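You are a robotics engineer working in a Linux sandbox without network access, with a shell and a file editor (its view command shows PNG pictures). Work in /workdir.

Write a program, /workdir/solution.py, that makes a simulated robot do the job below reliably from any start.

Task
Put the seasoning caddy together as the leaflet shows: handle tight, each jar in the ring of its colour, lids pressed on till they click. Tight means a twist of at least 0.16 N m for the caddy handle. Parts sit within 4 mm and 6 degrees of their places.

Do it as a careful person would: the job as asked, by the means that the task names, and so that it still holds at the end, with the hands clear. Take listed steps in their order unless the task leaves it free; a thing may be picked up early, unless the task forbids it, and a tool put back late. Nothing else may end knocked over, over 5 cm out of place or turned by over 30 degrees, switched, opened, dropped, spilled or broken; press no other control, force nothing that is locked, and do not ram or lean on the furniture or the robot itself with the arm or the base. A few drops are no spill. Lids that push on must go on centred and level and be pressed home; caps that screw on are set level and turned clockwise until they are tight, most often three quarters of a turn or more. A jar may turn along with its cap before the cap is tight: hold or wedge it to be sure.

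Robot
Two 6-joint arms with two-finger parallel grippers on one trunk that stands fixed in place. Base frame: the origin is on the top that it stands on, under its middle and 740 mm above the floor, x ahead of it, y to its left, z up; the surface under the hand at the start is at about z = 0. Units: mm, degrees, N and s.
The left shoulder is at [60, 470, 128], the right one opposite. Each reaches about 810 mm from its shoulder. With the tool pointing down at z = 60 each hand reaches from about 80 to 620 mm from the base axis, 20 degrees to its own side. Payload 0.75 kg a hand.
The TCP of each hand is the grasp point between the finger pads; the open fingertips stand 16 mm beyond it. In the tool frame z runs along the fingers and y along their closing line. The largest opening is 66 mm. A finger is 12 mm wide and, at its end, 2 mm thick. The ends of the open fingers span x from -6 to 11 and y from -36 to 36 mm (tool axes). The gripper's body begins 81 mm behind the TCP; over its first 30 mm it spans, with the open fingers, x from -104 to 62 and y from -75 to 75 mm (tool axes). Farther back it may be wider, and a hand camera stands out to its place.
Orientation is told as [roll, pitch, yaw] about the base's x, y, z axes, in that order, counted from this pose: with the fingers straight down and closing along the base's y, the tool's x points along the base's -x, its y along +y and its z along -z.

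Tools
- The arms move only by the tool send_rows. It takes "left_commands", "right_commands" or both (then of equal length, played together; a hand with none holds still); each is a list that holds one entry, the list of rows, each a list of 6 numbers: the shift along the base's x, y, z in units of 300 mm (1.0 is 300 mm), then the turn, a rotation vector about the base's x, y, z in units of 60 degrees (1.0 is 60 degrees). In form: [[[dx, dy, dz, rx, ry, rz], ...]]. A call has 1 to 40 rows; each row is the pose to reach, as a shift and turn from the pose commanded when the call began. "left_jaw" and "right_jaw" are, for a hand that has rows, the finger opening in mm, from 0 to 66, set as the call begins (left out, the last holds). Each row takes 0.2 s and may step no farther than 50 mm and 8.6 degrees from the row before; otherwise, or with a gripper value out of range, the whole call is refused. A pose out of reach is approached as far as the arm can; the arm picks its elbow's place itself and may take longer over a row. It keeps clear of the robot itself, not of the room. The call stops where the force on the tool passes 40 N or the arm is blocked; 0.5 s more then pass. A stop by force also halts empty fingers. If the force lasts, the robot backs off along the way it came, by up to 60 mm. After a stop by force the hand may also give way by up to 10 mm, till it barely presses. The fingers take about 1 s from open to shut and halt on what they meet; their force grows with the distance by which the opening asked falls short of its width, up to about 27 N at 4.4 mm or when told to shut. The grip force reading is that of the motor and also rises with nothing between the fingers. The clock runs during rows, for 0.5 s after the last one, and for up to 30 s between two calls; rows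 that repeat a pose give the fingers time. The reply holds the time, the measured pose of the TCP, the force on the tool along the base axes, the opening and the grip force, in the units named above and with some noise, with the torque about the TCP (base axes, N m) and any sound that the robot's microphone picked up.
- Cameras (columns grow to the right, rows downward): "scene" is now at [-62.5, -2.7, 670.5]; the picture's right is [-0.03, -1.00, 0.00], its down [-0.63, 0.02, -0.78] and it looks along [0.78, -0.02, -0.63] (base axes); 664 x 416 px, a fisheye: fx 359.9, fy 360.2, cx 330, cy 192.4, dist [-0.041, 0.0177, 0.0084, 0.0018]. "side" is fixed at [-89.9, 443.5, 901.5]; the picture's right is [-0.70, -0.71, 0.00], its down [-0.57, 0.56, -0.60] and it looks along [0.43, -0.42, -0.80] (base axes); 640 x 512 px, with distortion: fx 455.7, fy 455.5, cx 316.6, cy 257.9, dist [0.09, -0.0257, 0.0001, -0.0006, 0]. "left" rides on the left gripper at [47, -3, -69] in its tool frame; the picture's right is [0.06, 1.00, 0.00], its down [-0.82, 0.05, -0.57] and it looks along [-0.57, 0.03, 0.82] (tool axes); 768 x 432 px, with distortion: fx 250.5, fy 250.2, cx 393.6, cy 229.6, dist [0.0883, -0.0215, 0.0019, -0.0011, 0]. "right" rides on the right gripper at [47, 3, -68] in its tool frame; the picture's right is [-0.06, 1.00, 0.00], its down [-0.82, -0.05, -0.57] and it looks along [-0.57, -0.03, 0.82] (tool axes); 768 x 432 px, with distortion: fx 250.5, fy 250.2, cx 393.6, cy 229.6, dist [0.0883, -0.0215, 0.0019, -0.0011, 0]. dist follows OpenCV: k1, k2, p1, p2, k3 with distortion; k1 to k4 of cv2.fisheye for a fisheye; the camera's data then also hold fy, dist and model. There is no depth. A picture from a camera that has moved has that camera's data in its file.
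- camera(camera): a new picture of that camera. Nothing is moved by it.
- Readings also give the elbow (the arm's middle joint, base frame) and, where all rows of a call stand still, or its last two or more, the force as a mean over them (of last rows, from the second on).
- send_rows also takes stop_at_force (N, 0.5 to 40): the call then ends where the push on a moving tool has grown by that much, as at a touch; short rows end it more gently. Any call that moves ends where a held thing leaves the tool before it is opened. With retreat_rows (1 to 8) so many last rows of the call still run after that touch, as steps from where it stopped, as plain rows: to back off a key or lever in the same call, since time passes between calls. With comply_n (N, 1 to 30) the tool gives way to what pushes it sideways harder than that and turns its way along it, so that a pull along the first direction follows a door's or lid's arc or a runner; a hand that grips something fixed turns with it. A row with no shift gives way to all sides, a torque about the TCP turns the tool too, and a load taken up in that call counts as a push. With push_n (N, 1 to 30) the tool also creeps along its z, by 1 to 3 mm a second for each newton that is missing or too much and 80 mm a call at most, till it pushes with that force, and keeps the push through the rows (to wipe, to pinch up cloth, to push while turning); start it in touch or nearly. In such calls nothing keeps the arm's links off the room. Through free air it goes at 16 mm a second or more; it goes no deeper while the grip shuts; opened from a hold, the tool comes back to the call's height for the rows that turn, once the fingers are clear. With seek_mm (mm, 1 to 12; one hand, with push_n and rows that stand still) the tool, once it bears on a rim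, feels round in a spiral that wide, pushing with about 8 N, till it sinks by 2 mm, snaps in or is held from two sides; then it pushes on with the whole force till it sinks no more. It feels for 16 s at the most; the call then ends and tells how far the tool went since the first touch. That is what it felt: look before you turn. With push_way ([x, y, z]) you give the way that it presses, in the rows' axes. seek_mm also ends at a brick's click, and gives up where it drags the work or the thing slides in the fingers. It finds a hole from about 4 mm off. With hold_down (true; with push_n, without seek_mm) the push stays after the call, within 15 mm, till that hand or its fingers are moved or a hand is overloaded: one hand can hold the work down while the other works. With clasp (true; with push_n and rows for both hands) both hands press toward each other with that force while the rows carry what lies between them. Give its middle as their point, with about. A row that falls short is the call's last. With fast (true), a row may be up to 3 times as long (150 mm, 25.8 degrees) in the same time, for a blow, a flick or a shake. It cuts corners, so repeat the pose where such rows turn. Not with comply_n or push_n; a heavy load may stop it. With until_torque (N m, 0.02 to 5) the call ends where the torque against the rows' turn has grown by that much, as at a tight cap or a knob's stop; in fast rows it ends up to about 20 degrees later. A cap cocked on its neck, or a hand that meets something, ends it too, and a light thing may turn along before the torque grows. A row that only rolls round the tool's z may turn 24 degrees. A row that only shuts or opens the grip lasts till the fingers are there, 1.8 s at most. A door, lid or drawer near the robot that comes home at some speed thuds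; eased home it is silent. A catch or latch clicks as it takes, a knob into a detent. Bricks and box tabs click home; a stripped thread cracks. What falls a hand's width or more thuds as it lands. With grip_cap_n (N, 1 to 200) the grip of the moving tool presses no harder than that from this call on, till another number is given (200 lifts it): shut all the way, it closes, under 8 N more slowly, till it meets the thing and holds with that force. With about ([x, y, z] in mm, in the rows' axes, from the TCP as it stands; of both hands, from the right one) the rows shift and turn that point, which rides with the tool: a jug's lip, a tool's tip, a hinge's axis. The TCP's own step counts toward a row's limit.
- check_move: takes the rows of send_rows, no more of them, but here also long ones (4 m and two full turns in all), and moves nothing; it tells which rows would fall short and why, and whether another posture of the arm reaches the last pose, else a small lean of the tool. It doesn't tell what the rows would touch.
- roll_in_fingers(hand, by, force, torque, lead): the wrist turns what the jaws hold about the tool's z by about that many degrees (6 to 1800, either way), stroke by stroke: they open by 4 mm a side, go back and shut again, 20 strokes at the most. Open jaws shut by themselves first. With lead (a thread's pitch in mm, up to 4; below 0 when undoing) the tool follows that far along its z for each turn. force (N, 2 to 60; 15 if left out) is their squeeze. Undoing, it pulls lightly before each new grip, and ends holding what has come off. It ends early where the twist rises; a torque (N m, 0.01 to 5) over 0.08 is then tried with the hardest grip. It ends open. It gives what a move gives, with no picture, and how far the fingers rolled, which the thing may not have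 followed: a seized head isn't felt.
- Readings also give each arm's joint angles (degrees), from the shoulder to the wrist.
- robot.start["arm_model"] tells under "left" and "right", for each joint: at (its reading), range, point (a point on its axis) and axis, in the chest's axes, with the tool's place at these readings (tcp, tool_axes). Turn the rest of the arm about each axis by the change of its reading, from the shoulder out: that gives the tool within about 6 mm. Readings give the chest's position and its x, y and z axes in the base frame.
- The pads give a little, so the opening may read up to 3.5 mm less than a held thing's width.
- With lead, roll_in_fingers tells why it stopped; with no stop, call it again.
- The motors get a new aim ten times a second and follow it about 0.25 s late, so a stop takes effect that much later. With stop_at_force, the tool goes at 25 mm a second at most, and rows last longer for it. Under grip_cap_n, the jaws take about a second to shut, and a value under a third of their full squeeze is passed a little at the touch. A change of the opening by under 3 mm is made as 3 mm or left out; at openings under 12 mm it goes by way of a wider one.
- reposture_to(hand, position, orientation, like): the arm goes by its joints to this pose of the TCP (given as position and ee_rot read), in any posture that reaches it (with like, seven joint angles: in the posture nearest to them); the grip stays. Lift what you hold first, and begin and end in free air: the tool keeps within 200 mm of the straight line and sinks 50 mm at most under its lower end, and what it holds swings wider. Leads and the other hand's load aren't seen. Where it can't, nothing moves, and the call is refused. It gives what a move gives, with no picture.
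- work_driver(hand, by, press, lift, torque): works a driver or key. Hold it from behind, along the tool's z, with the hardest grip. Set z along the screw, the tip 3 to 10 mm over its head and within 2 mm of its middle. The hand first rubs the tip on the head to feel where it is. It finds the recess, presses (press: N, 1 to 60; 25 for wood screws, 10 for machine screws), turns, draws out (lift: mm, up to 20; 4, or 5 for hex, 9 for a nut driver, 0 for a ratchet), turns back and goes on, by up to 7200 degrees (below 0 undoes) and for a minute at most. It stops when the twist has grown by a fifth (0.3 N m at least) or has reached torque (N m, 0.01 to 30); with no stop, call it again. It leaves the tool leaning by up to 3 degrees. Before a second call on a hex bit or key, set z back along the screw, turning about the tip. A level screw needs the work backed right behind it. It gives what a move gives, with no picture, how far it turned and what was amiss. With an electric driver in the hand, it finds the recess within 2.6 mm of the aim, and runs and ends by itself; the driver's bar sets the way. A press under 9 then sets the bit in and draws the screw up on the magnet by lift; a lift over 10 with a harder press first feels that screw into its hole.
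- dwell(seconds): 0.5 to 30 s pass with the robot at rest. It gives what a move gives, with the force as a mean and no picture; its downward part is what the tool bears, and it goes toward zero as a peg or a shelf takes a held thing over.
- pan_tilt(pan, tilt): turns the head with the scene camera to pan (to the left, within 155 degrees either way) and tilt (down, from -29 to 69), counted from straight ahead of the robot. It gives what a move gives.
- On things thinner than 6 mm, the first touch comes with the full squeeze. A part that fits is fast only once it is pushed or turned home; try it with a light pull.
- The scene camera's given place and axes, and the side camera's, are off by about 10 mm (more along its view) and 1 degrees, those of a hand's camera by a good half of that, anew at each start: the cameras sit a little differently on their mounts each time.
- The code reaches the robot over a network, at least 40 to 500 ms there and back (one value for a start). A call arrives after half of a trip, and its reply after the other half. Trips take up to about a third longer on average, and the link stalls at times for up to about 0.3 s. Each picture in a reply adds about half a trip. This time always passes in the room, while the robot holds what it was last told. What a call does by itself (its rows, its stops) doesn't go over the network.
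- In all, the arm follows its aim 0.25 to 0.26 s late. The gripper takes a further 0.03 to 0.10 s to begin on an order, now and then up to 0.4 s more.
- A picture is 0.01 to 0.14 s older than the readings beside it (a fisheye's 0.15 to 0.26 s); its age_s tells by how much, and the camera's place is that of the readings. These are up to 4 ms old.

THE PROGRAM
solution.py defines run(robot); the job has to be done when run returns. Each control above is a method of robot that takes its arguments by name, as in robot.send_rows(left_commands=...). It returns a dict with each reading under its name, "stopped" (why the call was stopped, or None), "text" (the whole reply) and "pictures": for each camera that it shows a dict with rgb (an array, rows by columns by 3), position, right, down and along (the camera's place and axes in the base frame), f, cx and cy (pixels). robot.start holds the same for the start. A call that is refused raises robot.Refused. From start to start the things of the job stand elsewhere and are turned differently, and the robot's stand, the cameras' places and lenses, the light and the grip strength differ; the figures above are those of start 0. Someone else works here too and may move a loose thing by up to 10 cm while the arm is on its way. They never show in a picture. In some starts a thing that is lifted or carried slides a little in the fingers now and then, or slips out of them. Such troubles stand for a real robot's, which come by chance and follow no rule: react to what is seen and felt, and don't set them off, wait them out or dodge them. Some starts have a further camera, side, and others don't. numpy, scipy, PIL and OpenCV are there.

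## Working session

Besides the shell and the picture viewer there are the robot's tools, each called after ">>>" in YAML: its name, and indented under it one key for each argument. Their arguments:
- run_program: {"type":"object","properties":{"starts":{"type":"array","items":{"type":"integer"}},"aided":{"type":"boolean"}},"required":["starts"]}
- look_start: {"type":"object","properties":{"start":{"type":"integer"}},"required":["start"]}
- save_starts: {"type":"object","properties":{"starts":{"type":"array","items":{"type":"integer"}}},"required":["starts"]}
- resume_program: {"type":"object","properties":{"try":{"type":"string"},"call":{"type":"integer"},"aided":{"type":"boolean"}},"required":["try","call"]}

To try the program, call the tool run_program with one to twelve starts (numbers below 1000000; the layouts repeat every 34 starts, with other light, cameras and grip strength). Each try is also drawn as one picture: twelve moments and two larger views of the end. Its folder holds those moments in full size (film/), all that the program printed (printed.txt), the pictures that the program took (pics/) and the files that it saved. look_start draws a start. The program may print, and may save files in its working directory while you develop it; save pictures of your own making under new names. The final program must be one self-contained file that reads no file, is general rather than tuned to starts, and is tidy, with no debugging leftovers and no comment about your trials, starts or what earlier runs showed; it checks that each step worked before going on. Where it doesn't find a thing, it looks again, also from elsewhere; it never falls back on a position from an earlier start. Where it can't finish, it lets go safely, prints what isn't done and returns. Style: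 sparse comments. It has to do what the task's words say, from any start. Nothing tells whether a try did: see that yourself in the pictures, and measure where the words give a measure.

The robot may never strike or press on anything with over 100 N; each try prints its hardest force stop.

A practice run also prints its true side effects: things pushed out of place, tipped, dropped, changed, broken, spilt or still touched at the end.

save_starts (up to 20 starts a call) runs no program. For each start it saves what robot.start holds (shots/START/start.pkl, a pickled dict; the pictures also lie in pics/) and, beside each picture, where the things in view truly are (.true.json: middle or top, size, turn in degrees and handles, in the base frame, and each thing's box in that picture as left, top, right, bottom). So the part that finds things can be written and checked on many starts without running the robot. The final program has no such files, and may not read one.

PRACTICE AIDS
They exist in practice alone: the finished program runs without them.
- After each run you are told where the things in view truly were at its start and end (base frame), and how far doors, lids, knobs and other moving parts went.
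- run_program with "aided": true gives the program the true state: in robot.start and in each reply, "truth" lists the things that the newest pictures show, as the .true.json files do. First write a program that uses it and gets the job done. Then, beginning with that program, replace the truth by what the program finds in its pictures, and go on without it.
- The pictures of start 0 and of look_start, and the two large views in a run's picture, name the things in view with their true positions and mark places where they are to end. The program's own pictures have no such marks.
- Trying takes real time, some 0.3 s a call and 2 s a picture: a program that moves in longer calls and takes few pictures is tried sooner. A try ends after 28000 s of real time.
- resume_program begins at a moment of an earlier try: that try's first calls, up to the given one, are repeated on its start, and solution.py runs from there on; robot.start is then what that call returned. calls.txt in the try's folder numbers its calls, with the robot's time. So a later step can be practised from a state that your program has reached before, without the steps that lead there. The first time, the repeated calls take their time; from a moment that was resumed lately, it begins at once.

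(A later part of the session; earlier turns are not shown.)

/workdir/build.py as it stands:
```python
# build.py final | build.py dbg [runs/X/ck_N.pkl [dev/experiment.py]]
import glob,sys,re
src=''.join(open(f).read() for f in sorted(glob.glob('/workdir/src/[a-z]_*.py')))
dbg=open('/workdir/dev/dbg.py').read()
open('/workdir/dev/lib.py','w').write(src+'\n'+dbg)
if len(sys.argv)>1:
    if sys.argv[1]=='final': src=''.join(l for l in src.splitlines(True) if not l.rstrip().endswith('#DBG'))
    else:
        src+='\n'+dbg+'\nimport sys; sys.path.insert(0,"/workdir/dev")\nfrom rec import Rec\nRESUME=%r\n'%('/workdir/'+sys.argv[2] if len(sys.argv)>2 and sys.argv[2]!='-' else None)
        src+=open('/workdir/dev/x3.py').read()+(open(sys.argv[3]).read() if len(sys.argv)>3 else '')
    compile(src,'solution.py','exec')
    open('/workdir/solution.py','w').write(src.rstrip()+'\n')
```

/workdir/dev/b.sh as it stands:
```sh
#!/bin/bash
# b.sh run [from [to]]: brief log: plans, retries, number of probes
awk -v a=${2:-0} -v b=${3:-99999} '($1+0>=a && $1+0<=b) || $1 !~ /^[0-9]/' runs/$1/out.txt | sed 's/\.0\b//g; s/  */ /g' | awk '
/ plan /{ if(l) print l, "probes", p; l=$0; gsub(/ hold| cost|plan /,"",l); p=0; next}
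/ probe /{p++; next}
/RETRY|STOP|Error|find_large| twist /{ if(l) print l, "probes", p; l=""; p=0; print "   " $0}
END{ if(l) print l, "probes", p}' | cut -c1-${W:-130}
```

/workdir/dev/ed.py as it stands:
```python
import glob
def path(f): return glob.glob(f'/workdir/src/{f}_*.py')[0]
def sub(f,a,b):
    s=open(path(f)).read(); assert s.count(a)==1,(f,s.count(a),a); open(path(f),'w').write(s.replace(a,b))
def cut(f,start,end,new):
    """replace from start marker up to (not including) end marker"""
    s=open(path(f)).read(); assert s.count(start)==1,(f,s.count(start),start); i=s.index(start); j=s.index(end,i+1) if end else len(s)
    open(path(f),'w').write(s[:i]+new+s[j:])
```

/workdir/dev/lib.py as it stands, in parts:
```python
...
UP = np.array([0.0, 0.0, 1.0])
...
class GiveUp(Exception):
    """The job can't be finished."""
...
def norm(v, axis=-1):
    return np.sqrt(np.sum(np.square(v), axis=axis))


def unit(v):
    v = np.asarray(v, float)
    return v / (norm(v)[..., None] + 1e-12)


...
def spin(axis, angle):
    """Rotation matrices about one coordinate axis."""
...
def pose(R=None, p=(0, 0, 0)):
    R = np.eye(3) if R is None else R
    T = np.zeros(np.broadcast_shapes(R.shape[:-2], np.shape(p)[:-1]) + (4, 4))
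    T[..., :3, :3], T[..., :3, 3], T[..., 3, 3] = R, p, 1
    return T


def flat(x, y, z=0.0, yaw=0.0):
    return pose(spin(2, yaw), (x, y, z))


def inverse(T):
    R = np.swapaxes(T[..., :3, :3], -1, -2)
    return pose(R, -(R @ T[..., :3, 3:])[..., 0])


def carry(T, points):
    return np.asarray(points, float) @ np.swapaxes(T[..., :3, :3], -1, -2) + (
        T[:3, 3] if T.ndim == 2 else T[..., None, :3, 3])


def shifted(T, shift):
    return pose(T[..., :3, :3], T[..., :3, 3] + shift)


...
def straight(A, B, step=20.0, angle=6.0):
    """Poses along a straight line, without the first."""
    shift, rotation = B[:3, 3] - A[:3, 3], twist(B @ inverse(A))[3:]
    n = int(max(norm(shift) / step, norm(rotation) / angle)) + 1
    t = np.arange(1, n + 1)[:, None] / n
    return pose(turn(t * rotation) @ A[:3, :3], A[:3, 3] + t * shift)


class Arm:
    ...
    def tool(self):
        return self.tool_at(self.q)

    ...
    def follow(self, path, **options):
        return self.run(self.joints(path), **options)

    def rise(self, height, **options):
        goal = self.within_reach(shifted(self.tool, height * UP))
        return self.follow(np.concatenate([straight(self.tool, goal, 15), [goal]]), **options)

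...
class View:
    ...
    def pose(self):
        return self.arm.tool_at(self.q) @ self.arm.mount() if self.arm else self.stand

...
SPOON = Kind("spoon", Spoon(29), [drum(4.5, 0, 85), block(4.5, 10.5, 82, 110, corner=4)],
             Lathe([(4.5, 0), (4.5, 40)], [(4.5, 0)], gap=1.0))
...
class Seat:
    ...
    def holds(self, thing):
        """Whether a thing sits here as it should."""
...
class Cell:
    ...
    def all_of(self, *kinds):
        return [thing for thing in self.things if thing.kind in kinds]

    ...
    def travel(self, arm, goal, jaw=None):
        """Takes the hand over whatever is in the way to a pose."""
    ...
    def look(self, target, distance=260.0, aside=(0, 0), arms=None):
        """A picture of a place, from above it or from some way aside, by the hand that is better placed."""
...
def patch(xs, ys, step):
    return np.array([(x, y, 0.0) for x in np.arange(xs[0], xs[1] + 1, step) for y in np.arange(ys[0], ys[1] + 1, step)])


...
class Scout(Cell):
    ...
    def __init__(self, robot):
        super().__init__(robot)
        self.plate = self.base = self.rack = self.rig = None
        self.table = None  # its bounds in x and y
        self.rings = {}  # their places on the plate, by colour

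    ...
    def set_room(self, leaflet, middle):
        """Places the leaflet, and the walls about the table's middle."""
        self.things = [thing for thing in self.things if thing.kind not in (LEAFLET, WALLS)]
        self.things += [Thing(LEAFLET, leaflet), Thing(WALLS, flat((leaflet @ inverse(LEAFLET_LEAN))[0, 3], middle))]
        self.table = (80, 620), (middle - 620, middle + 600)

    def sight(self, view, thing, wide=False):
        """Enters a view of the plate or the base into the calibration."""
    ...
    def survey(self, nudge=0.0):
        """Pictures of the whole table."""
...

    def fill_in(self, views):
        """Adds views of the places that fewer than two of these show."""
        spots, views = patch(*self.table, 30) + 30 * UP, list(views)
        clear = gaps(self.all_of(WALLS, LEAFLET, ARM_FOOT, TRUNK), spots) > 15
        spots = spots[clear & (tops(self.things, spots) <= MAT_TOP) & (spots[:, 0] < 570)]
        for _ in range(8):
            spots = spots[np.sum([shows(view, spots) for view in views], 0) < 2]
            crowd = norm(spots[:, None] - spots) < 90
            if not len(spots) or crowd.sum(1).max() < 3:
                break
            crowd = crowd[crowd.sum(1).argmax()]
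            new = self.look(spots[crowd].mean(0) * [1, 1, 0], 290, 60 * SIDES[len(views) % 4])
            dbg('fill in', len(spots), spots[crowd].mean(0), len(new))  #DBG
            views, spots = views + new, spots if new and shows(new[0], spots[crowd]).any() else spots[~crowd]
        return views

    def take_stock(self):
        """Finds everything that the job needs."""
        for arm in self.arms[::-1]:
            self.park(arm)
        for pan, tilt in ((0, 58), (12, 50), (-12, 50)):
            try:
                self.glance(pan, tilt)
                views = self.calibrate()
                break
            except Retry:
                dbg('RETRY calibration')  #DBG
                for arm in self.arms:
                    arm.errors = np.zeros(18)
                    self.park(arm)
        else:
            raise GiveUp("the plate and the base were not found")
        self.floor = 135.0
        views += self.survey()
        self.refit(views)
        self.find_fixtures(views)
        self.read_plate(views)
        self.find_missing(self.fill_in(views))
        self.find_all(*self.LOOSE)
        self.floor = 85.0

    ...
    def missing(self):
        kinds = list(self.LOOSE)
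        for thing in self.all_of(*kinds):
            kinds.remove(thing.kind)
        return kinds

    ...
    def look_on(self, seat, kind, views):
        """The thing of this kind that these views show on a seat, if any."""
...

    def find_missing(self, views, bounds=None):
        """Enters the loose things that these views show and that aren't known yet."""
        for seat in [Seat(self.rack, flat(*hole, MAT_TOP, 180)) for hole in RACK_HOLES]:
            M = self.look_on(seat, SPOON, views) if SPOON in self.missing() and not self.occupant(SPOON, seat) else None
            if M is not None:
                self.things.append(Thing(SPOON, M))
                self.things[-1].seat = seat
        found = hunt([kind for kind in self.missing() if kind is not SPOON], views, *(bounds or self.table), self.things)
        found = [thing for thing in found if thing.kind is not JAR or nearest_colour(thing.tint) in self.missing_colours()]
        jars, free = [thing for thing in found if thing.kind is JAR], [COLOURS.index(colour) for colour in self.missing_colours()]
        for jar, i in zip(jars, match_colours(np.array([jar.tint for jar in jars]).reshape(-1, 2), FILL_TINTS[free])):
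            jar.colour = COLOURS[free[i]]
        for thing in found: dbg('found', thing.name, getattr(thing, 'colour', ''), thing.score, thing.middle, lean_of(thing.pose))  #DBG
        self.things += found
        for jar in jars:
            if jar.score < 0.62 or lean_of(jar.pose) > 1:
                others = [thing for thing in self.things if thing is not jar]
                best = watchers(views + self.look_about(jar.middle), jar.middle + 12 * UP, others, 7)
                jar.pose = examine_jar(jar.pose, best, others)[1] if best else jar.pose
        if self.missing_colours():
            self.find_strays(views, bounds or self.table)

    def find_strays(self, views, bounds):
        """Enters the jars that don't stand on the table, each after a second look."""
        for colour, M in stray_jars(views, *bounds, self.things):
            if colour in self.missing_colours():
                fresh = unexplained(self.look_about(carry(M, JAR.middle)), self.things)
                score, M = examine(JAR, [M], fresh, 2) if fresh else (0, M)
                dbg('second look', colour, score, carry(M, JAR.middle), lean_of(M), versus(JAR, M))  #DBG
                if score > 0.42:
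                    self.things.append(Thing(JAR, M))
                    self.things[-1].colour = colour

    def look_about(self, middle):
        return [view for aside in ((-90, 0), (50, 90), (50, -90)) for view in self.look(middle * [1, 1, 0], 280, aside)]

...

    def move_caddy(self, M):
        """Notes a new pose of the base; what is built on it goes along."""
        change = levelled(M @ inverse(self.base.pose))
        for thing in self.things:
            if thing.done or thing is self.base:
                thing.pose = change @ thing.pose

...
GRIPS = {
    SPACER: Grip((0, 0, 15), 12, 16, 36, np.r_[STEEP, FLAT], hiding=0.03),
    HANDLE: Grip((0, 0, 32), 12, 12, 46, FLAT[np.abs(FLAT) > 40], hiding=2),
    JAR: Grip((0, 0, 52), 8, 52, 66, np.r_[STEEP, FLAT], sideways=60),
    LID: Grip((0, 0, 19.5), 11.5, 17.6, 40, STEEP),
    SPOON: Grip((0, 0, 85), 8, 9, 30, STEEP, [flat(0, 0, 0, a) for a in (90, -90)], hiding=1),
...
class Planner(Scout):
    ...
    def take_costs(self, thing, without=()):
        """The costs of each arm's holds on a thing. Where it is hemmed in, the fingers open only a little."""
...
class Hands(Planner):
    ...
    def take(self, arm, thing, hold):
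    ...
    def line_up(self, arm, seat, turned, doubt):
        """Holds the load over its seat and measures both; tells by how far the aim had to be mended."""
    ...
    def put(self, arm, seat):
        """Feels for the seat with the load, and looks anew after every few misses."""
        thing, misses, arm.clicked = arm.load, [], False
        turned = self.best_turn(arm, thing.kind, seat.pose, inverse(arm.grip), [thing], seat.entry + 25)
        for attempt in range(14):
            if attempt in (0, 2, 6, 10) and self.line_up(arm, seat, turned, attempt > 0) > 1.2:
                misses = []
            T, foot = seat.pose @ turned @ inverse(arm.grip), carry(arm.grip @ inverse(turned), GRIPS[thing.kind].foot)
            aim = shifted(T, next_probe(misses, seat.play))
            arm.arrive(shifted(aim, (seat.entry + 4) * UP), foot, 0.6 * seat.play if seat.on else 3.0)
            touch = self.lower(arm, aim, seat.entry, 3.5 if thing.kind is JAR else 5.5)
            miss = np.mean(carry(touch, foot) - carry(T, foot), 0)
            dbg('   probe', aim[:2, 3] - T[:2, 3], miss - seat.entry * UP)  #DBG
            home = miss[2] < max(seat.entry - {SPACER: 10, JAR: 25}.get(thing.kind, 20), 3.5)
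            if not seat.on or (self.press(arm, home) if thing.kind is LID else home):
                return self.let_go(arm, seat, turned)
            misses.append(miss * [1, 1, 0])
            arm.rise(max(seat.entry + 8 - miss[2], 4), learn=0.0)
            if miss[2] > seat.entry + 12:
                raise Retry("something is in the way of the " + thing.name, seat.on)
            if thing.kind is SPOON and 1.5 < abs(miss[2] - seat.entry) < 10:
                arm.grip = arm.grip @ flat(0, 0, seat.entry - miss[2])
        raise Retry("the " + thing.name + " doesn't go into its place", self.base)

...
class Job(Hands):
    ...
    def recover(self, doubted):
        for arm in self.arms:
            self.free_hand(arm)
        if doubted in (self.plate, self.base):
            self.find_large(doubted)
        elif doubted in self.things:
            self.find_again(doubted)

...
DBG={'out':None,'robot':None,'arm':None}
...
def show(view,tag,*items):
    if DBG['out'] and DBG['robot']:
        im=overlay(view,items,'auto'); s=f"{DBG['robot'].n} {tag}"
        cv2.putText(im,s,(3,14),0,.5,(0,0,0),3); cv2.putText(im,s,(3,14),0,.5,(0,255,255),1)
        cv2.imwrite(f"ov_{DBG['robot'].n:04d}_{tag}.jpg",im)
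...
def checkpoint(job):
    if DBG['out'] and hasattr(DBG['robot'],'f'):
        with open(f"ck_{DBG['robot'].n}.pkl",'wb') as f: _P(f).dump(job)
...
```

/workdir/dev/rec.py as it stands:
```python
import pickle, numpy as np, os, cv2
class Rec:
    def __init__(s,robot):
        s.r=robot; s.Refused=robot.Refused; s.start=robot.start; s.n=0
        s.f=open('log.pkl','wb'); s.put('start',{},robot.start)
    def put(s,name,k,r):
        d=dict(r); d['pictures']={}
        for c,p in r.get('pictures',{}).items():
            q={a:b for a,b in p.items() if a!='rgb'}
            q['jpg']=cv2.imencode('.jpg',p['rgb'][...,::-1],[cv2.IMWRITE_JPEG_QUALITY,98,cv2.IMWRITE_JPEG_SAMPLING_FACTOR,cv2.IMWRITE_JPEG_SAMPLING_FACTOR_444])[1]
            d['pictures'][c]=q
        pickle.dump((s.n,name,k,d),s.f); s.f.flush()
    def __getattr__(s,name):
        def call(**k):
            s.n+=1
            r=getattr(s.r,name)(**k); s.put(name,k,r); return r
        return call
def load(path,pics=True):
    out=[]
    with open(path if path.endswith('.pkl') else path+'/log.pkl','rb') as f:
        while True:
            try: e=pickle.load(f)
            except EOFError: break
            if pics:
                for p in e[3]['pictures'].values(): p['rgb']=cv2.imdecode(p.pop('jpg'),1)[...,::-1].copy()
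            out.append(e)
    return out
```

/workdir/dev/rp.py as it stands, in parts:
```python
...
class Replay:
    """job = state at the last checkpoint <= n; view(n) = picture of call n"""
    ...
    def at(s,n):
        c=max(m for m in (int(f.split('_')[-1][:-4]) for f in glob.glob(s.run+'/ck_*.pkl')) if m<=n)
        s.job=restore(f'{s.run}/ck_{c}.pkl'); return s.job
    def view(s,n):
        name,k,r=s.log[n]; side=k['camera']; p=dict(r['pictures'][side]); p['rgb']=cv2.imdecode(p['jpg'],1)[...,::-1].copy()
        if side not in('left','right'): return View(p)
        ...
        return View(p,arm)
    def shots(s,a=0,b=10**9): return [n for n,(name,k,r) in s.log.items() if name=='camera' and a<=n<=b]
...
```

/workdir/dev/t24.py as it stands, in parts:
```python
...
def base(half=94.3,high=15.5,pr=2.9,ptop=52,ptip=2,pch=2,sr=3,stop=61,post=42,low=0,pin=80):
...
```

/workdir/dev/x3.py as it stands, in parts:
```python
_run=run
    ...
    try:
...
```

```bash
cd /workdir && cat src/c_view.py; grep -h "RETRY" runs/0[34]*/out.txt | sed 's/^[0-9]* //' | cut -c1-70 | sort | uniq -c | sort -rn
```

```text
# ---------------------------------------------------------------- pictures

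FINGER_RIM = np.array([(-29, 200, -60), (-29, 7.9, -60), (-1.7, 0.3, 16.5), (8.7, 0, 16.5), (20.6, 30, -46), (22.5, 200, -46)])


def camera_pose(picture):
    R = Rotation.from_matrix(np.c_[picture["right"], picture["down"], picture["along"]]).as_matrix()
    return pose(R, picture["position"])


def sample(image, uv):
    """Interpolated values at pixel places of any shape."""
    spots = np.ascontiguousarray(uv, np.float32).reshape(-1, 2)
    count = len(spots)
    spots = np.concatenate([spots, np.zeros((1024 - count % 1024, 2), np.float32)]).reshape(-1, 1024, 2)
    values = cv2.remap(image, spots, None, cv2.INTER_LINEAR, borderMode=cv2.BORDER_REPLICATE)
    return values.reshape((-1,) + image.shape[2:])[:count].reshape(uv.shape[:-1] + image.shape[2:])


class View:
    """A picture and its camera. A hand camera's pose follows the arm's calibration."""

    def __init__(self, picture, arm=None):
        self.picture, self.arm = picture, arm
        self.stand = camera_pose(picture)
        self.grains = {}
        if arm:
            self.q = backward(shifted(self.stand @ inverse(arm.lens), -arm.shoulder))
            self.width = arm.width
        self.unmask()

    @property
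    def pose(self):
        return self.arm.tool_at(self.q) @ self.arm.mount() if self.arm else self.stand

    def pixels(self, points):
        """Pixel places of points in the camera's frame."""
        p, k = self.picture, self.picture["dist"]
        depth = np.maximum(points[..., 2], 1e-3)
        x, y = points[..., 0] / depth, points[..., 1] / depth
        r2 = x * x + y * y + 1e-12
        if p["model"] == "fisheye":
            t = np.arctan(np.sqrt(r2))
            t2 = np.minimum(t * t, 1.5)
            gain = t * (1 + t2 * (k[0] + t2 * (k[1] + t2 * (k[2] + t2 * k[3])))) / np.sqrt(r2)
            u, v = x * gain, y * gain
        else:
            t2 = np.minimum(r2, 3.2)
            gain = 1 + t2 * (k[0] + t2 * (k[1] + t2 * k[4]))
            near = t2 / r2
            u = x * gain + near * (2 * k[2] * x * y + k[3] * (r2 + 2 * x * x))
            v = y * gain + near * (2 * k[3] * x * y + k[2] * (r2 + 2 * y * y))
        return np.clip(np.stack([p["f"] * u + p["cx"], p["fy"] * v + p["cy"]], -1), -3000, 3000)

    def project(self, points):
        return self.pixels(carry(inverse(self.pose), points))

    def ground(self, uv, z):
        """Where the rays through these pixels meet a level plane."""
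        uv = np.asarray(uv, float)
        rays = np.zeros(uv.shape[:-1] + (3,)) + UP
        for _ in range(12):
            gain = 1 + np.sum(rays[..., :2] ** 2, -1, keepdims=True) * (self.picture["model"] == "fisheye")
            rays[..., :2] += 0.85 * gain * (uv - self.pixels(rays)) / self.picture["f"]
        C = self.pose
        rays = rays @ C[:3, :3].T
        return C[:3, 3] + rays * (z - C[2, 3]) / np.minimum(rays[..., 2:], -1e-3)

    def sees(self, uv):
        rows, columns = self.free.shape
        return self.free[np.clip(uv[..., 1].astype(int), 0, rows - 1), np.clip(uv[..., 0].astype(int), 0, columns - 1)] > 0

    def hide(self, outline, margin=3):
        """Masks a polygon of pixel places."""
        outline = [np.round(outline).astype(np.int32)]
        cv2.fillPoly(self.free, outline, 0)
        cv2.polylines(self.free, outline, True, 0, 2 * margin)

    def hide_thing(self, kind, M):
        local = carry(inverse(self.pose) @ M, kind.skin)
        if (local[:, 2] > 10).any():
            self.hide(cv2.convexHull(self.pixels(local[local[:, 2] > 10]).astype(np.float32))[:, 0])

    def hide_edges(self, shape, M):
        T = inverse(self.pose) @ M
        for uv in self.pixels(carry(T, shape.edges(inverse(T)[:3, 3])[0])):
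            self.hide(uv[None], 3)

    def unmask(self):
        self.free = np.zeros(self.picture["rgb"].shape[:2], np.uint8)
        self.free[4:-4, 4:-4] = 1
        if self.arm:
            rim = np.vstack([np.linspace(a, b, 12) for a, b in zip(FINGER_RIM, FINGER_RIM[1:])]) + [0, self.width / 2, 0]
            for side in (1, -1):
                self.hide(self.pixels(carry(inverse(self.arm.mount()), rim * [1, side, 1])))

    def despeckled(self):
        size = 9 if self.arm else 3
        return cv2.medianBlur(cv2.medianBlur(self.picture["rgb"], size), size)

    @functools.lru_cache(6)
    def image(self, manner=None):
        """The picture, softened; in the manner "smooth" it is rid of speckles."""
        rgb = self.despeckled if manner == "smooth" else self.picture["rgb"]
        return cv2.GaussianBlur(rgb.astype(np.float32), (0, 0), 0.7)

    def grain(self, uv, manner, blur):
        """The way that edges run at these pixels, as the cosine and sine of twice their normal's angle."""
        shrink = 2 if blur > 2 else 1
        if (manner, blur) not in self.grains:
            soft = cv2.GaussianBlur(40 * np.log(self.image(manner) + 25), (0, 0), blur)
            gx, gy = (cv2.Sobel(soft, -1, *way)[::shrink, ::shrink] * (blur + 0.7) / 8 for way in ((1, 0), (0, 1)))
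            xx, xy, yy = (cv2.transform(g, np.ones((1, 3))) for g in (gx * gx, gx * gy, gy * gy))
            self.grains[manner, blur] = (128 + 127 * cv2.merge([xx - yy, 2 * xy]) / (xx + yy + 3)[..., None]).round().astype(np.uint8)
        return (sample(self.grains[manner, blur], uv / shrink).astype(np.float32) - 128) / 127

    def tint(self, points, manner=None):
        """The logarithms of red to green and of green to blue at these points."""
        uv = self.project(points)
        tint = -np.diff(np.log(sample(self.image(manner), uv) + 8))
        return np.where(self.sees(uv)[..., None], tint, np.nan)


def traced(view, T, points, tangents):
    """Pixel places and normals of edge points at pose T in the camera's frame."""
    uv = view.pixels(carry(T, points))
    along = unit(view.pixels(carry(T, points + 0.2 * tangents)) - uv)
    return uv, along[..., ::-1] * [1, -1]


def find_edges(image, uv, normals, reach):
    """For each point, the offset along its normal and the strength of the likeliest edge."""
    steps = np.arange(-reach - 1, reach + 1.01, 0.5)
    spots = uv[:, None] + steps[:, None] * normals[:, None]
    aside = 1.2 * normals[:, None, ::-1] * [1, -1]
    profile = sample(image, np.stack([spots - aside, spots, spots + aside])).mean(0)
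    rise = 40 * norm(profile[:, 2:] - profile[:, :-2]) / (profile.mean((1, 2))[:, None] + 25)
    steps = steps[1:-1]
    peak = (rise[:, 1:-1] >= rise[:, :-2]) & (rise[:, 1:-1] > rise[:, 2:])
    merit = peak * np.sqrt(rise[:, 1:-1]) * np.exp(-(steps[1:-1] / reach) ** 2)
    i, j = np.arange(len(uv)), merit.argmax(1) + 1
    a, b, c = rise[i, j - 1], rise[i, j], rise[i, j + 1]
    return steps[j] + 0.5 * np.clip(0.5 * (a - c) / (a - 2 * b + c - 1e-9), -1, 1), b * (merit.max(1) > 0)


class Fit:
    """The pose of a shape, fitted to the edges in some views. Spread is the prior on its twist in a frame."""

    def __init__(self, shape, M, views, spread, reaches=(5, 3, 2, 1.5), frame=None, prior=None):
        prior, cameras = M if prior is None else prior, [view.pose for view in views]
        A = np.eye(6)
        if frame is not None:
            A[:3, 3:] = np.radians(np.cross(np.eye(3), frame[:3, 3] - M[:3, 3]).T)
            A = np.kron(np.eye(2), frame[:3, :3].T) @ A
        stiffness = A.T @ (A / np.square(spread)[:, None])
        for reach in reaches:
            rows = [self.measure(shape, M, view, C, reach) for view, C in zip(views, cameras)]
            J, offsets, strength = (np.concatenate(part) for part in zip(*rows))
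            step = np.zeros(6)
            for scale in (0.6, 0.4, 0.3, 0.25):
                miss = offsets - J @ step
                weight = np.clip(strength / 2.5 - 0.2, 0, 1) / (1 + (miss / (scale * reach)) ** 2) ** 2 / 0.5 ** 2
                self.information = J.T @ (J * weight[:, None])
                step = np.linalg.solve(self.information + stiffness, J.T @ (weight * offsets) - stiffness @ apart(M, prior))
            M = pose(turn(step[3:]) @ M[:3, :3], M[:3, 3] + step[:3])
        self.pose, self.count, self.support = M, len(miss), np.sum((np.abs(miss) < 0.6) * np.clip(strength - 0.5, 0, 1))
        self.share = self.support / (self.count + 3)

    @staticmethod
    def measure(shape, M, view, C, reach):
        T = inverse(C) @ M
        points, tangents = shape.edges(inverse(T)[:3, 3])
        uv, normals = traced(view, T, points, tangents)
        seen = view.sees(uv) & view.sees(uv + reach * normals) & view.sees(uv - reach * normals)
        points, uv, normals = points[seen], uv[seen], normals[seen]
        pull = np.einsum("anb,nb->na", view.pixels(carry(T, points) + 0.1 * C[:3, None, :3]) - uv, normals) / 0.1
        J = np.c_[pull, np.radians(np.cross(points @ M[:3, :3].T, pull))]
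        return (J,) + find_edges(view.image(shape.manner), uv, normals, reach)


def outline_score(shape, M, shifts, view, blur):
    """How well edges run along the shape's outline at each shift of its pose, and the share in sight."""
    C = view.pose
    T = inverse(C) @ M
    points, tangents = shape.edges(inverse(T)[:3, 3], coarse=True)
    normals = traced(view, T, points, tangents)[1]
    uv = view.pixels((carry(T, points) + (shifts @ C[:3, :3])[:, None]).astype(np.float32))
    nx, ny = normals.T.astype(np.float32)
    grain, seen = view.grain(uv, shape.manner, blur), view.sees(uv)
    return np.mean(seen * (grain[..., 0] * (nx * nx - ny * ny) + grain[..., 1] * 2 * nx * ny), 1), seen.mean(1)


def grid(half, step):
    line = np.arange(-(half // step), half // step + 1) * step
    return np.array([(x, y, 0.0) for x in line for y in line])


def peaks(shape, poses, views, shifts, blur, count):
    """The best scores and poses, no two alike, among these poses, each tried at all shifts."""
    score, seen = np.sum([[outline_score(shape, M, shifts, view, blur) for M in poses] for view in views], 0).swapaxes(0, 1)
    score, best = score / (seen + 0.25), []
    ends = carry(np.array(poses), [(0, 0, 0), (0, 20, 60)])[:, None] + shifts[:, None]
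    for _ in range(count):
        i, j = np.unravel_index(score.argmax(), score.shape)
        best.append((score[i, j], shifted(poses[i], shifts[j])))
        score[norm(ends - ends[i, j]).max(-1) < 2.9] = -9
    return best


def search(shape, poses, views, shifts, blur):
    return peaks(shape, poses, views, shifts, blur, 1)[0]


def yellowed(view):
    """The view with yellow stressed, so that a spoon stands out from the plate and its labels."""
    red, green, blue = view.picture["rgb"].astype(np.float32).transpose(2, 0, 1)
    yellow = np.clip(30 + 2.5 * (green - blue), 0, 255)
    return View(dict(view.picture, rgb=np.dstack([yellow, yellow, 60 + red / 2]).astype(np.uint8)), view.arm)


def stick_alone(view, M):
    """The view in the shades that best tell a stick, which points away from the camera, from what lies around its tip."""
    tip, back = view.project(carry(M, [(0, 0, 0), (0, 0, 25)]))
    rgb, around = cv2.GaussianBlur(view.image(), (0, 0), 0.8), grid(24, 2)[:, :2]
    around = around[(around[:, 1] < 4) & (np.abs(around[:, 0]) < 19) & ((np.abs(around[:, 0]) > 13) | (around[:, 1] < -12))]
    stick = sample(rgb, np.linspace(tip, back, 8)[3:, None] + [(-3, 0), (0, 0), (3, 0)]).reshape(-1, 3)
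    ground = sample(rgb, tip + around)
    contrast = stick.mean(0) - ground.mean(0)
    weights = np.linalg.solve(np.cov(stick.T) + np.cov(ground.T) + 2 * np.eye(3), contrast)
    shade = 50 + 150 * np.clip((rgb - ground.mean(0)) @ weights / (contrast @ weights + 1e-6), 0, 1)
    return View(dict(view.picture, rgb=np.dstack([shade] * 3).astype(np.uint8)), view.arm)


      8 RETRY the jar is not where it was thought to be
      8 RETRY the fingers don't get around the spacer
      7 RETRY there is no room to set down the handle
      7 RETRY a spacer is missing
      6 RETRY there is no room to set down the lid
      6 RETRY the spacer is not where it was thought to be
      6 RETRY the jar has slipped out of the fingers
      6 RETRY the hand was stopped: stopped in row 5 (left hand): the held thi
      5 RETRY the spacer has slipped out of the fingers
      3 RETRY the fingers missed the jar
      2 RETRY the lid is not where it was thought to be
      2 RETRY the handle has slipped out of the fingers
      2 RETRY the hand was stopped: stopped in row 8 (right hand): the held th
      2 RETRY the hand was stopped: stopped in row 5 (right hand): the held th
      2 RETRY the hand was stopped: stopped in row 3 (right hand): the held th
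      2 RETRY the fingers missed the lid
      2 RETRY the fingers don't get around the jar
      2 RETRY something is in the way of the jar
      2 RETRY a pose is out of reach
      1 RETRY the spoon doesn't show in its hole
      1 RETRY the plate is not where it was thought to be
      1 RETRY the lid has slipped out of the fingers
      1 RETRY the handle is not where it was thought to be
      1 RETRY the hand was stopped: stopped in row 4 (right hand): the held th
      1 RETRY the hand was stopped: stopped in row 3 (right hand): the force o
      1 RETRY the hand was stopped: stopped in row 2 (right hand): the force o
      1 RETRY the hand was stopped: stopped in row 2 (left hand): the force on
      1 RETRY the hand was stopped: stopped in row 16 (right hand): the held t
      1 RETRY the hand was stopped: stopped in row 1 (left hand): the held thi
      1 RETRY the caddy is not where it was
      1 RETRY no free way for the hand
```

```bash
cd /workdir && for d in runs/0[2-4]*; do f=$d/out.txt; [ -f $f ] || continue; awk -v d=${d#runs/} '/ closed /{k++} / plan /{n++} /slipped out|left the tool|held thi/{ if(last!=k) s=s" "k"("name")"; last=k} / plan /{name=$3} /is not where/{m=m" "n"("$4")"} /plan spoon/{sp++} END{ if(k>8) print d, "carries",k,"spoons",sp+0,"slips:",s," moved:",m}' $f; done
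```

```text
024_start1 carries 13 spoons 0 slips:  6(handle)  moved:  13(caddy) 13(lid) 14(caddy) 15(caddy)
024_start12 carries 13 spoons 0 slips:  11(lid)  moved:  13(caddy) 14(caddy)
024_start3 carries 26 spoons 9 slips:  6(handle) 26(spoon)  moved:  26(spoon)
024_start5 carries 18 spoons 4 slips:   moved:  4(spacer)
024_start8 carries 14 spoons 0 slips:  6(handle)  moved:  5(plate) 13(handle) 22(caddy)
025_start0 carries 21 spoons 5 slips:   moved: 
025_start1 carries 19 spoons 7 slips:  5(plate) 19(spoon)  moved:  19(caddy) 21(spoon) 22(spoon)
025_start12 carries 19 spoons 4 slips:  9(jar)  moved:  11(jar)
025_start3 carries 17 spoons 2 slips:  4(spacer) 16(spoon)  moved:  17(caddy)
025_start4 carries 11 spoons 0 slips:   moved:  10(jar)
025_start8 carries 14 spoons 0 slips:   moved:  6(handle)
026_start1 carries 19 spoons 4 slips:  3(spacer)  moved:  5(spacer)
026_start11 carries 20 spoons 4 slips:  1(spacer)  moved:  2(spacer)
026_start2 carries 21 spoons 4 slips:   moved: 
026_start20 carries 19 spoons 4 slips:   moved: 
026_start3 carries 19 spoons 5 slips:   moved: 
026_start31 carries 20 spoons 4 slips:   moved: 
026_start4 carries 19 spoons 5 slips:   moved:  12(lid)
026_start8 carries 38 spoons 23 slips:   moved:  8(jar)
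029_start13 carries 21 spoons 5 slips:   moved: 
029_start14 carries 18 spoons 4 slips:   moved: 
029_start16 carries 19 spoons 4 slips:   moved: 
029_start6 carries 20 spoons 5 slips:   moved: 
029_start7 carries 20 spoons 5 slips:   moved:  2(spacer)
029_start9 carries 20 spoons 4 slips:   moved: 
030_start15 carries 13 spoons 4 slips:   moved: 
032_start51 carries 19 spoons 5 slips:   moved: 
032_start52 carries 21 spoons 6 slips:   moved: 
032_start53 carries 21 spoons 7 slips:   moved: 
032_start55 carries 20 spoons 4 slips:   moved: 
032_start56 carries 21 spoons 6 slips:   moved: 
032_start57 carries 18 spoons 4 slips:   moved: 
032_start58 carries 20 spoons 4 slips:  4(spacer) 5(spacer)  moved: 
032_start59 carries 18 spoons 4 slips:   moved:  2(spacer)
033_start48 carries 18 spoons 4 slips:   moved: 
033_start60 carries 19 spoons 4 slips:   moved: 
033_start62 carries 19 spoons 5 slips:   moved:  6(handle) 13(lid)
033_start63 carries 18 spoons 4 slips:   moved:  4(spacer)
033_start66 carries 22 spoons 6 slips:  3(spacer)  moved: 
033_start67 carries 20 spoons 4 slips:  10(jar)  moved:  9(jar)
036_start102 carries 14 spoons 0 slips:  5(handle) 10(jar) 14(jar)  moved:  12(jar)
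036_start103 carries 18 spoons 4 slips:   moved: 
036_start104 carries 19 spoons 4 slips:   moved:  8(jar)
036_start105 carries 19 spoons 5 slips:   moved: 
036_start106 carries 16 spoons 0 slips:   moved: 
036_start116 carries 18 spoons 4 slips:   moved:  9(jar)
036_start129 carries 21 spoons 7 slips:   moved:  12(lid)
036_start132 carries 19 spoons 4 slips:   moved: 
041_start136 carries 22 spoons 6 slips:   moved: 
041_start140 carries 22 spoons 5 slips:   moved: 
041_start141 carries 20 spoons 4 slips:  9(jar)  moved:  3(spacer)
041_start144 carries 23 spoons 8 slips:   moved: 
041_start147 carries 23 spoons 8 slips:   moved: 
041_start148 carries 19 spoons 5 slips:   moved: 
041_start156 carries 21 spoons 4 slips:  3(spacer)  moved: 
041_start167 carries 20 spoons 4 slips:  4(spacer) 9(jar)  moved: 
044_start220 carries 22 spoons 4 slips:  7(handle) 16(lid)  moved: 
```

```bash
cd /workdir && ls runs/043_start220/pics | grep png | tail -14 | tr '\n' ' '; python3 - <<'E'
import cv2,numpy as np,glob
ims=[]
for n in (713,725,748):
    f=glob.glob(f'runs/043_start220/pics/{n}_*.png')[0]
    im=cv2.imread(f); c=im[150:330,300:480]
    ims.append(cv2.resize(c,(500,500),interpolation=cv2.INTER_CUBIC))
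cv2.imwrite('view/a.png',np.hstack(ims))
E
```

```text
657_right.png 665_right.png 678_right.png 680_right.png 688_right.png 704_right.png 706_right.png 713_right.png 725_right.png 748_right.png 786_right.png 788_right.png 798_right.png 814_right.png 
```

View /workdir/view/a.png

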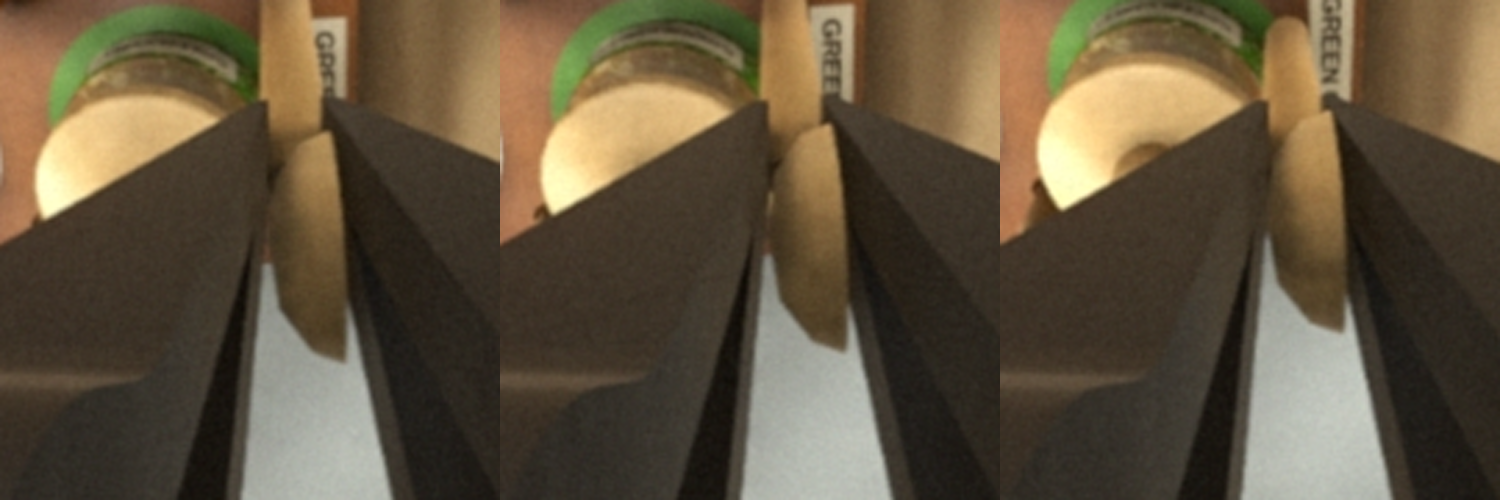

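```bash
cd /workdir && python3 - <<'E'
import cv2,numpy as np,glob
ims=[]
for n in (688,713,725,748):
    f=glob.glob(f'runs/043_start220/pics/{n}_*.png')[0]
    im=cv2.imread(f); c=im[90:220,350:440]
    ims.append(cv2.resize(c,(360,520),interpolation=cv2.INTER_CUBIC))
cv2.imwrite('view/a.png',np.hstack(ims))
E
grep -h -A40 "plan spoon" runs/04[14]*/out.txt runs/03[236]*/out.txt | grep -c probe; for d in runs/0{29,3,4}*; do [ -f $d/out.txt ] && bash dev/b.sh ${d#runs/} | grep "^[0-9]* spoon" | awk '{printf "%s ",$NF}'; done | tr ' ' '\n' | sort -n | uniq -c
```

```text
145
    172 1
      1 2
      1 3
```

View /workdir/view/a.png

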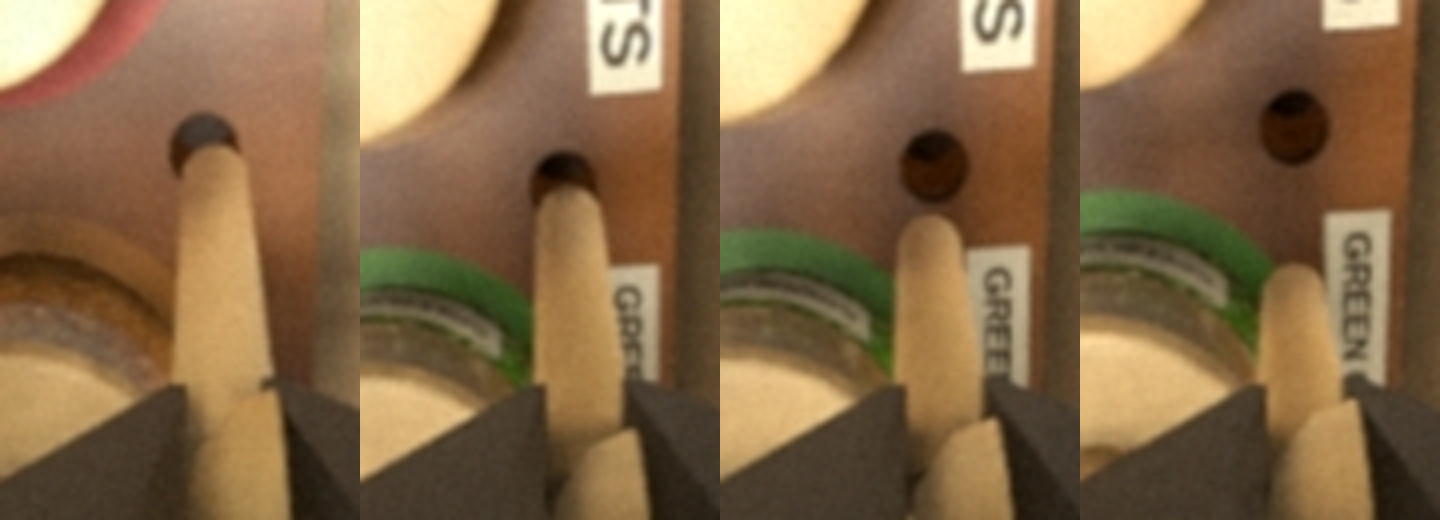

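```bash
cd /workdir && cp -r src src_bak_043 && cat > dev/e44.py <<'E'
from ed import *
sub('i','''        self.table = (80, 620), (middle - 620, middle + 600)
''','''        self.table = (80, 620), (middle - 620, middle + 600)
        self.margins = (0, 680), (middle - 640, middle + 680)
''')
sub('i','''        self.table = None  # its bounds in x and y
''','''        self.table = self.margins = None  # the bounds in x and y of where things stand, and of where they may get to
        self.lost = []  # things that were not found again
''')
sub('i','''    def fill_in(self, views):
        """Adds views of the places that fewer than two of these show."""
        spots, views = patch(*self.table, 30) + 30 * UP, list(views)
''','''    def fill_in(self, views, bounds):
        """Adds views of the places within some bounds that fewer than two of these show."""
        spots, views = patch(*bounds, 30) + 30 * UP, list(views)
''')
sub('i','''        self.find_missing(self.fill_in(views))
''','''        self.find_missing(self.fill_in(views, self.table), self.table)
''')
sub('i','def find_missing(self, views, bounds=None):','def find_missing(self, views, bounds):')
sub('i','views, *(bounds or self.table), self.things)','views, *bounds, self.things)')
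sub('i','self.find_strays(views, bounds or self.table)','self.find_strays(views, bounds)')
cut('i','    def look_about(self, middle):','    def move_caddy','''    def look_about(self, middle, turned=0.0):
        asides = np.array([(-90, 0, 0), (50, 90, 0), (50, -90, 0)]) @ spin(2, turned).T
        return [view for aside in asides for view in self.look(middle * [1, 1, 0], 280, aside[:2])]

    def around(self, middle):
        return [np.clip([at - 150, at + 150], *ends) for at, ends in zip(middle, self.margins)]

    def find_again(self, thing):
        """Looks for a thing that isn't where it was thought to be: on its seat, then near that place."""
        views = self.look_about(thing.middle)
        self.things.remove(thing)
        if thing.done:
            thing.done, thing.seat.thing = False, None
        M = self.look_on(thing.seat, thing.kind, views) if thing.seat and thing.seat.on else None
        if M is None:
            self.lost.append(thing)
            return self.find_missing(views, self.around(thing.middle))
        thing.pose = M
        self.things.append(thing)

    def find_all(self, *kinds):
        """Looks for what is missing of these kinds: where it was last, then all over the table."""
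        def wanted():
            return set(kinds) & set(self.missing())

        places = [thing.middle for thing in self.lost[::-1] if thing.kind in kinds][:2] + [self.rack.pose[:3, 3]] * (SPOON in kinds)
        for middle in places:
            if wanted():
                self.searches += 1
                bounds = self.around(middle)
                self.find_missing(self.fill_in(self.look_about(middle, 50 * self.searches), bounds), bounds)
        for nudge in (50, -50):
            if wanted():
                self.find_missing(self.fill_in(self.survey(nudge), self.table), self.margins)

''')
sub('i','''        self.lost = []  # things that were not found again
''','''        self.lost, self.searches = [], 0  # things that went astray; each search for them looks from other sides
''')
sub('j','''            if attempt in (0, 2, 6, 10) and self.line_up(''','''            if (attempt in (0, 2, 6, 10) or thing.kind is SPOON) and self.line_up(''')
E
cd dev && python3 e44.py && cd .. && python3 build.py && cat > dev/t124.py <<'E'
from rp import *
import time
r=Replay('044_start254',178); j=r.job
views=[r.view(n) for n in r.shots(170,178)]; print(len(views),j.missing())
DBG['out']=sys.stdout; DBG['robot'].n=''
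j.margins=(0,680),(j.table[1][0]-20,j.table[1][1]+80)
t=time.time(); j.find_missing(views,j.around(np.array([135,261,13.]))); print(time.time()-t)
for a,b in ((179,231),(232,282)):
    j=r.at(178); views=[r.view(n) for n in r.shots(a,b)]
    t=time.time(); j.find_missing(views,((0,680),(j.table[1][0]-20,j.table[1][1]+80))); print(len(views),time.time()-t)
E
python3 dev/t124.py
```

```text
3 [<lib.Kind object at 0x7fcbb24aa710>]
 found spacer None 0.89 [56.1 211 12.5] 0.00
0.36690592765808105
 found spacer None 0.91 [55.8 211 13.9] 0.00
24 1.3035609722137451
 found spacer None 0.89 [56.5 210 12.8] 0.00
23 1.3203322887420654
```

```bash
cd /workdir && cat dev/rec.py && cat > dev/x25.py <<'E'

_fill=Job.fill
def _drop_fill(self,kind,seats):
    if kind is not SPOON: return _fill(self,kind,seats)
    rng=np.random.default_rng(int(abs(self.arms[1].errors).sum()*1e6))
    for seat in seats:
        things=[t for t in self.all_of(SPOON)]
        if not things: break
        thing=things[0]
        takes=self.take_costs(thing); side,choice=np.unravel_index(takes.argmin(),takes.shape); arm=self.arms[side]
        try:
            self.take(arm,thing,GRIPS[SPOON].holds[choice])
            a=carry(arm.tool@arm.grip,np.zeros(3)); b=seat.pose[:3,3]; u=rng.uniform(-.15,1.1); t=np.clip(u,0.02,1)
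            p=a+t*(b-a)+np.r_[rng.normal(0,5,2),0]; p[2]=85 if t<1 else 52
            if norm(p[:2]-self.base.pose[:2,3])<110 and t<1: p[2]=125
            T=shifted(arm.tool,p-a)
            if t==1: T=shifted(seat.pose@inverse(arm.grip),np.r_[6*unit(rng.normal(0,1,2)),35])
            try: self.travel(arm,T)
            except Retry as why: dbg('no way',why)
            p=carry(arm.tool@arm.grip,np.zeros(3)); arm.load=None
            arm.follow(straight(arm.tool,shifted(arm.tool,unit((b-a)*[1,1,0])*(40 if t<1 else 0)+25*UP),12),jaw=30)
            arm.rise(30)
            self.things.remove(thing); thing.pose=flat(*p[:2],30); thing.seat=None; self.lost.append(thing)
            dbg('DROP',u,p)
            self.look_about(p); dbg('LOOKED',[(x['centre'],x['tilt'],x['yaw']) for x in (DBG['truth']['things'] if isinstance(DBG['truth'],dict) else DBG['truth']) if x['name'].endswith('spoon')])
        except Retry as why:
            dbg('RETRY',why); self.recover(why.doubted)
    checkpoint(self)
    raise GiveUp('dropped all')
Job.fill=_drop_fill
Job.wind_up=lambda self:None
E
python3 build.py dbg - dev/x25.py
```

```text
import pickle, numpy as np, os, cv2
class Rec:
    def __init__(s,robot):
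        s.r=robot; s.Refused=robot.Refused; s.start=robot.start; s.n=0
        s.f=open('log.pkl','wb'); s.put('start',{},robot.start)
    def put(s,name,k,r):
        d=dict(r); d['pictures']={}
        for c,p in r.get('pictures',{}).items():
            q={a:b for a,b in p.items() if a!='rgb'}
            q['jpg']=cv2.imencode('.jpg',p['rgb'][...,::-1],[cv2.IMWRITE_JPEG_QUALITY,98,cv2.IMWRITE_JPEG_SAMPLING_FACTOR,cv2.IMWRITE_JPEG_SAMPLING_FACTOR_444])[1]
            d['pictures'][c]=q
        pickle.dump((s.n,name,k,d),s.f); s.f.flush()
    def __getattr__(s,name):
        def call(**k):
            s.n+=1
            r=getattr(s.r,name)(**k); s.put(name,k,r); return r
        return call
def load(path,pics=True):
    out=[]
    with open(path if path.endswith('.pkl') else path+'/log.pkl','rb') as f:
        while True:
            try: e=pickle.load(f)
            except EOFError: break
            if pics:
                for p in e[3]['pictures'].values(): p['rgb']=cv2.imdecode(p.pop('jpg'),1)[...,::-1].copy()
            out.append(e)
    return out
```

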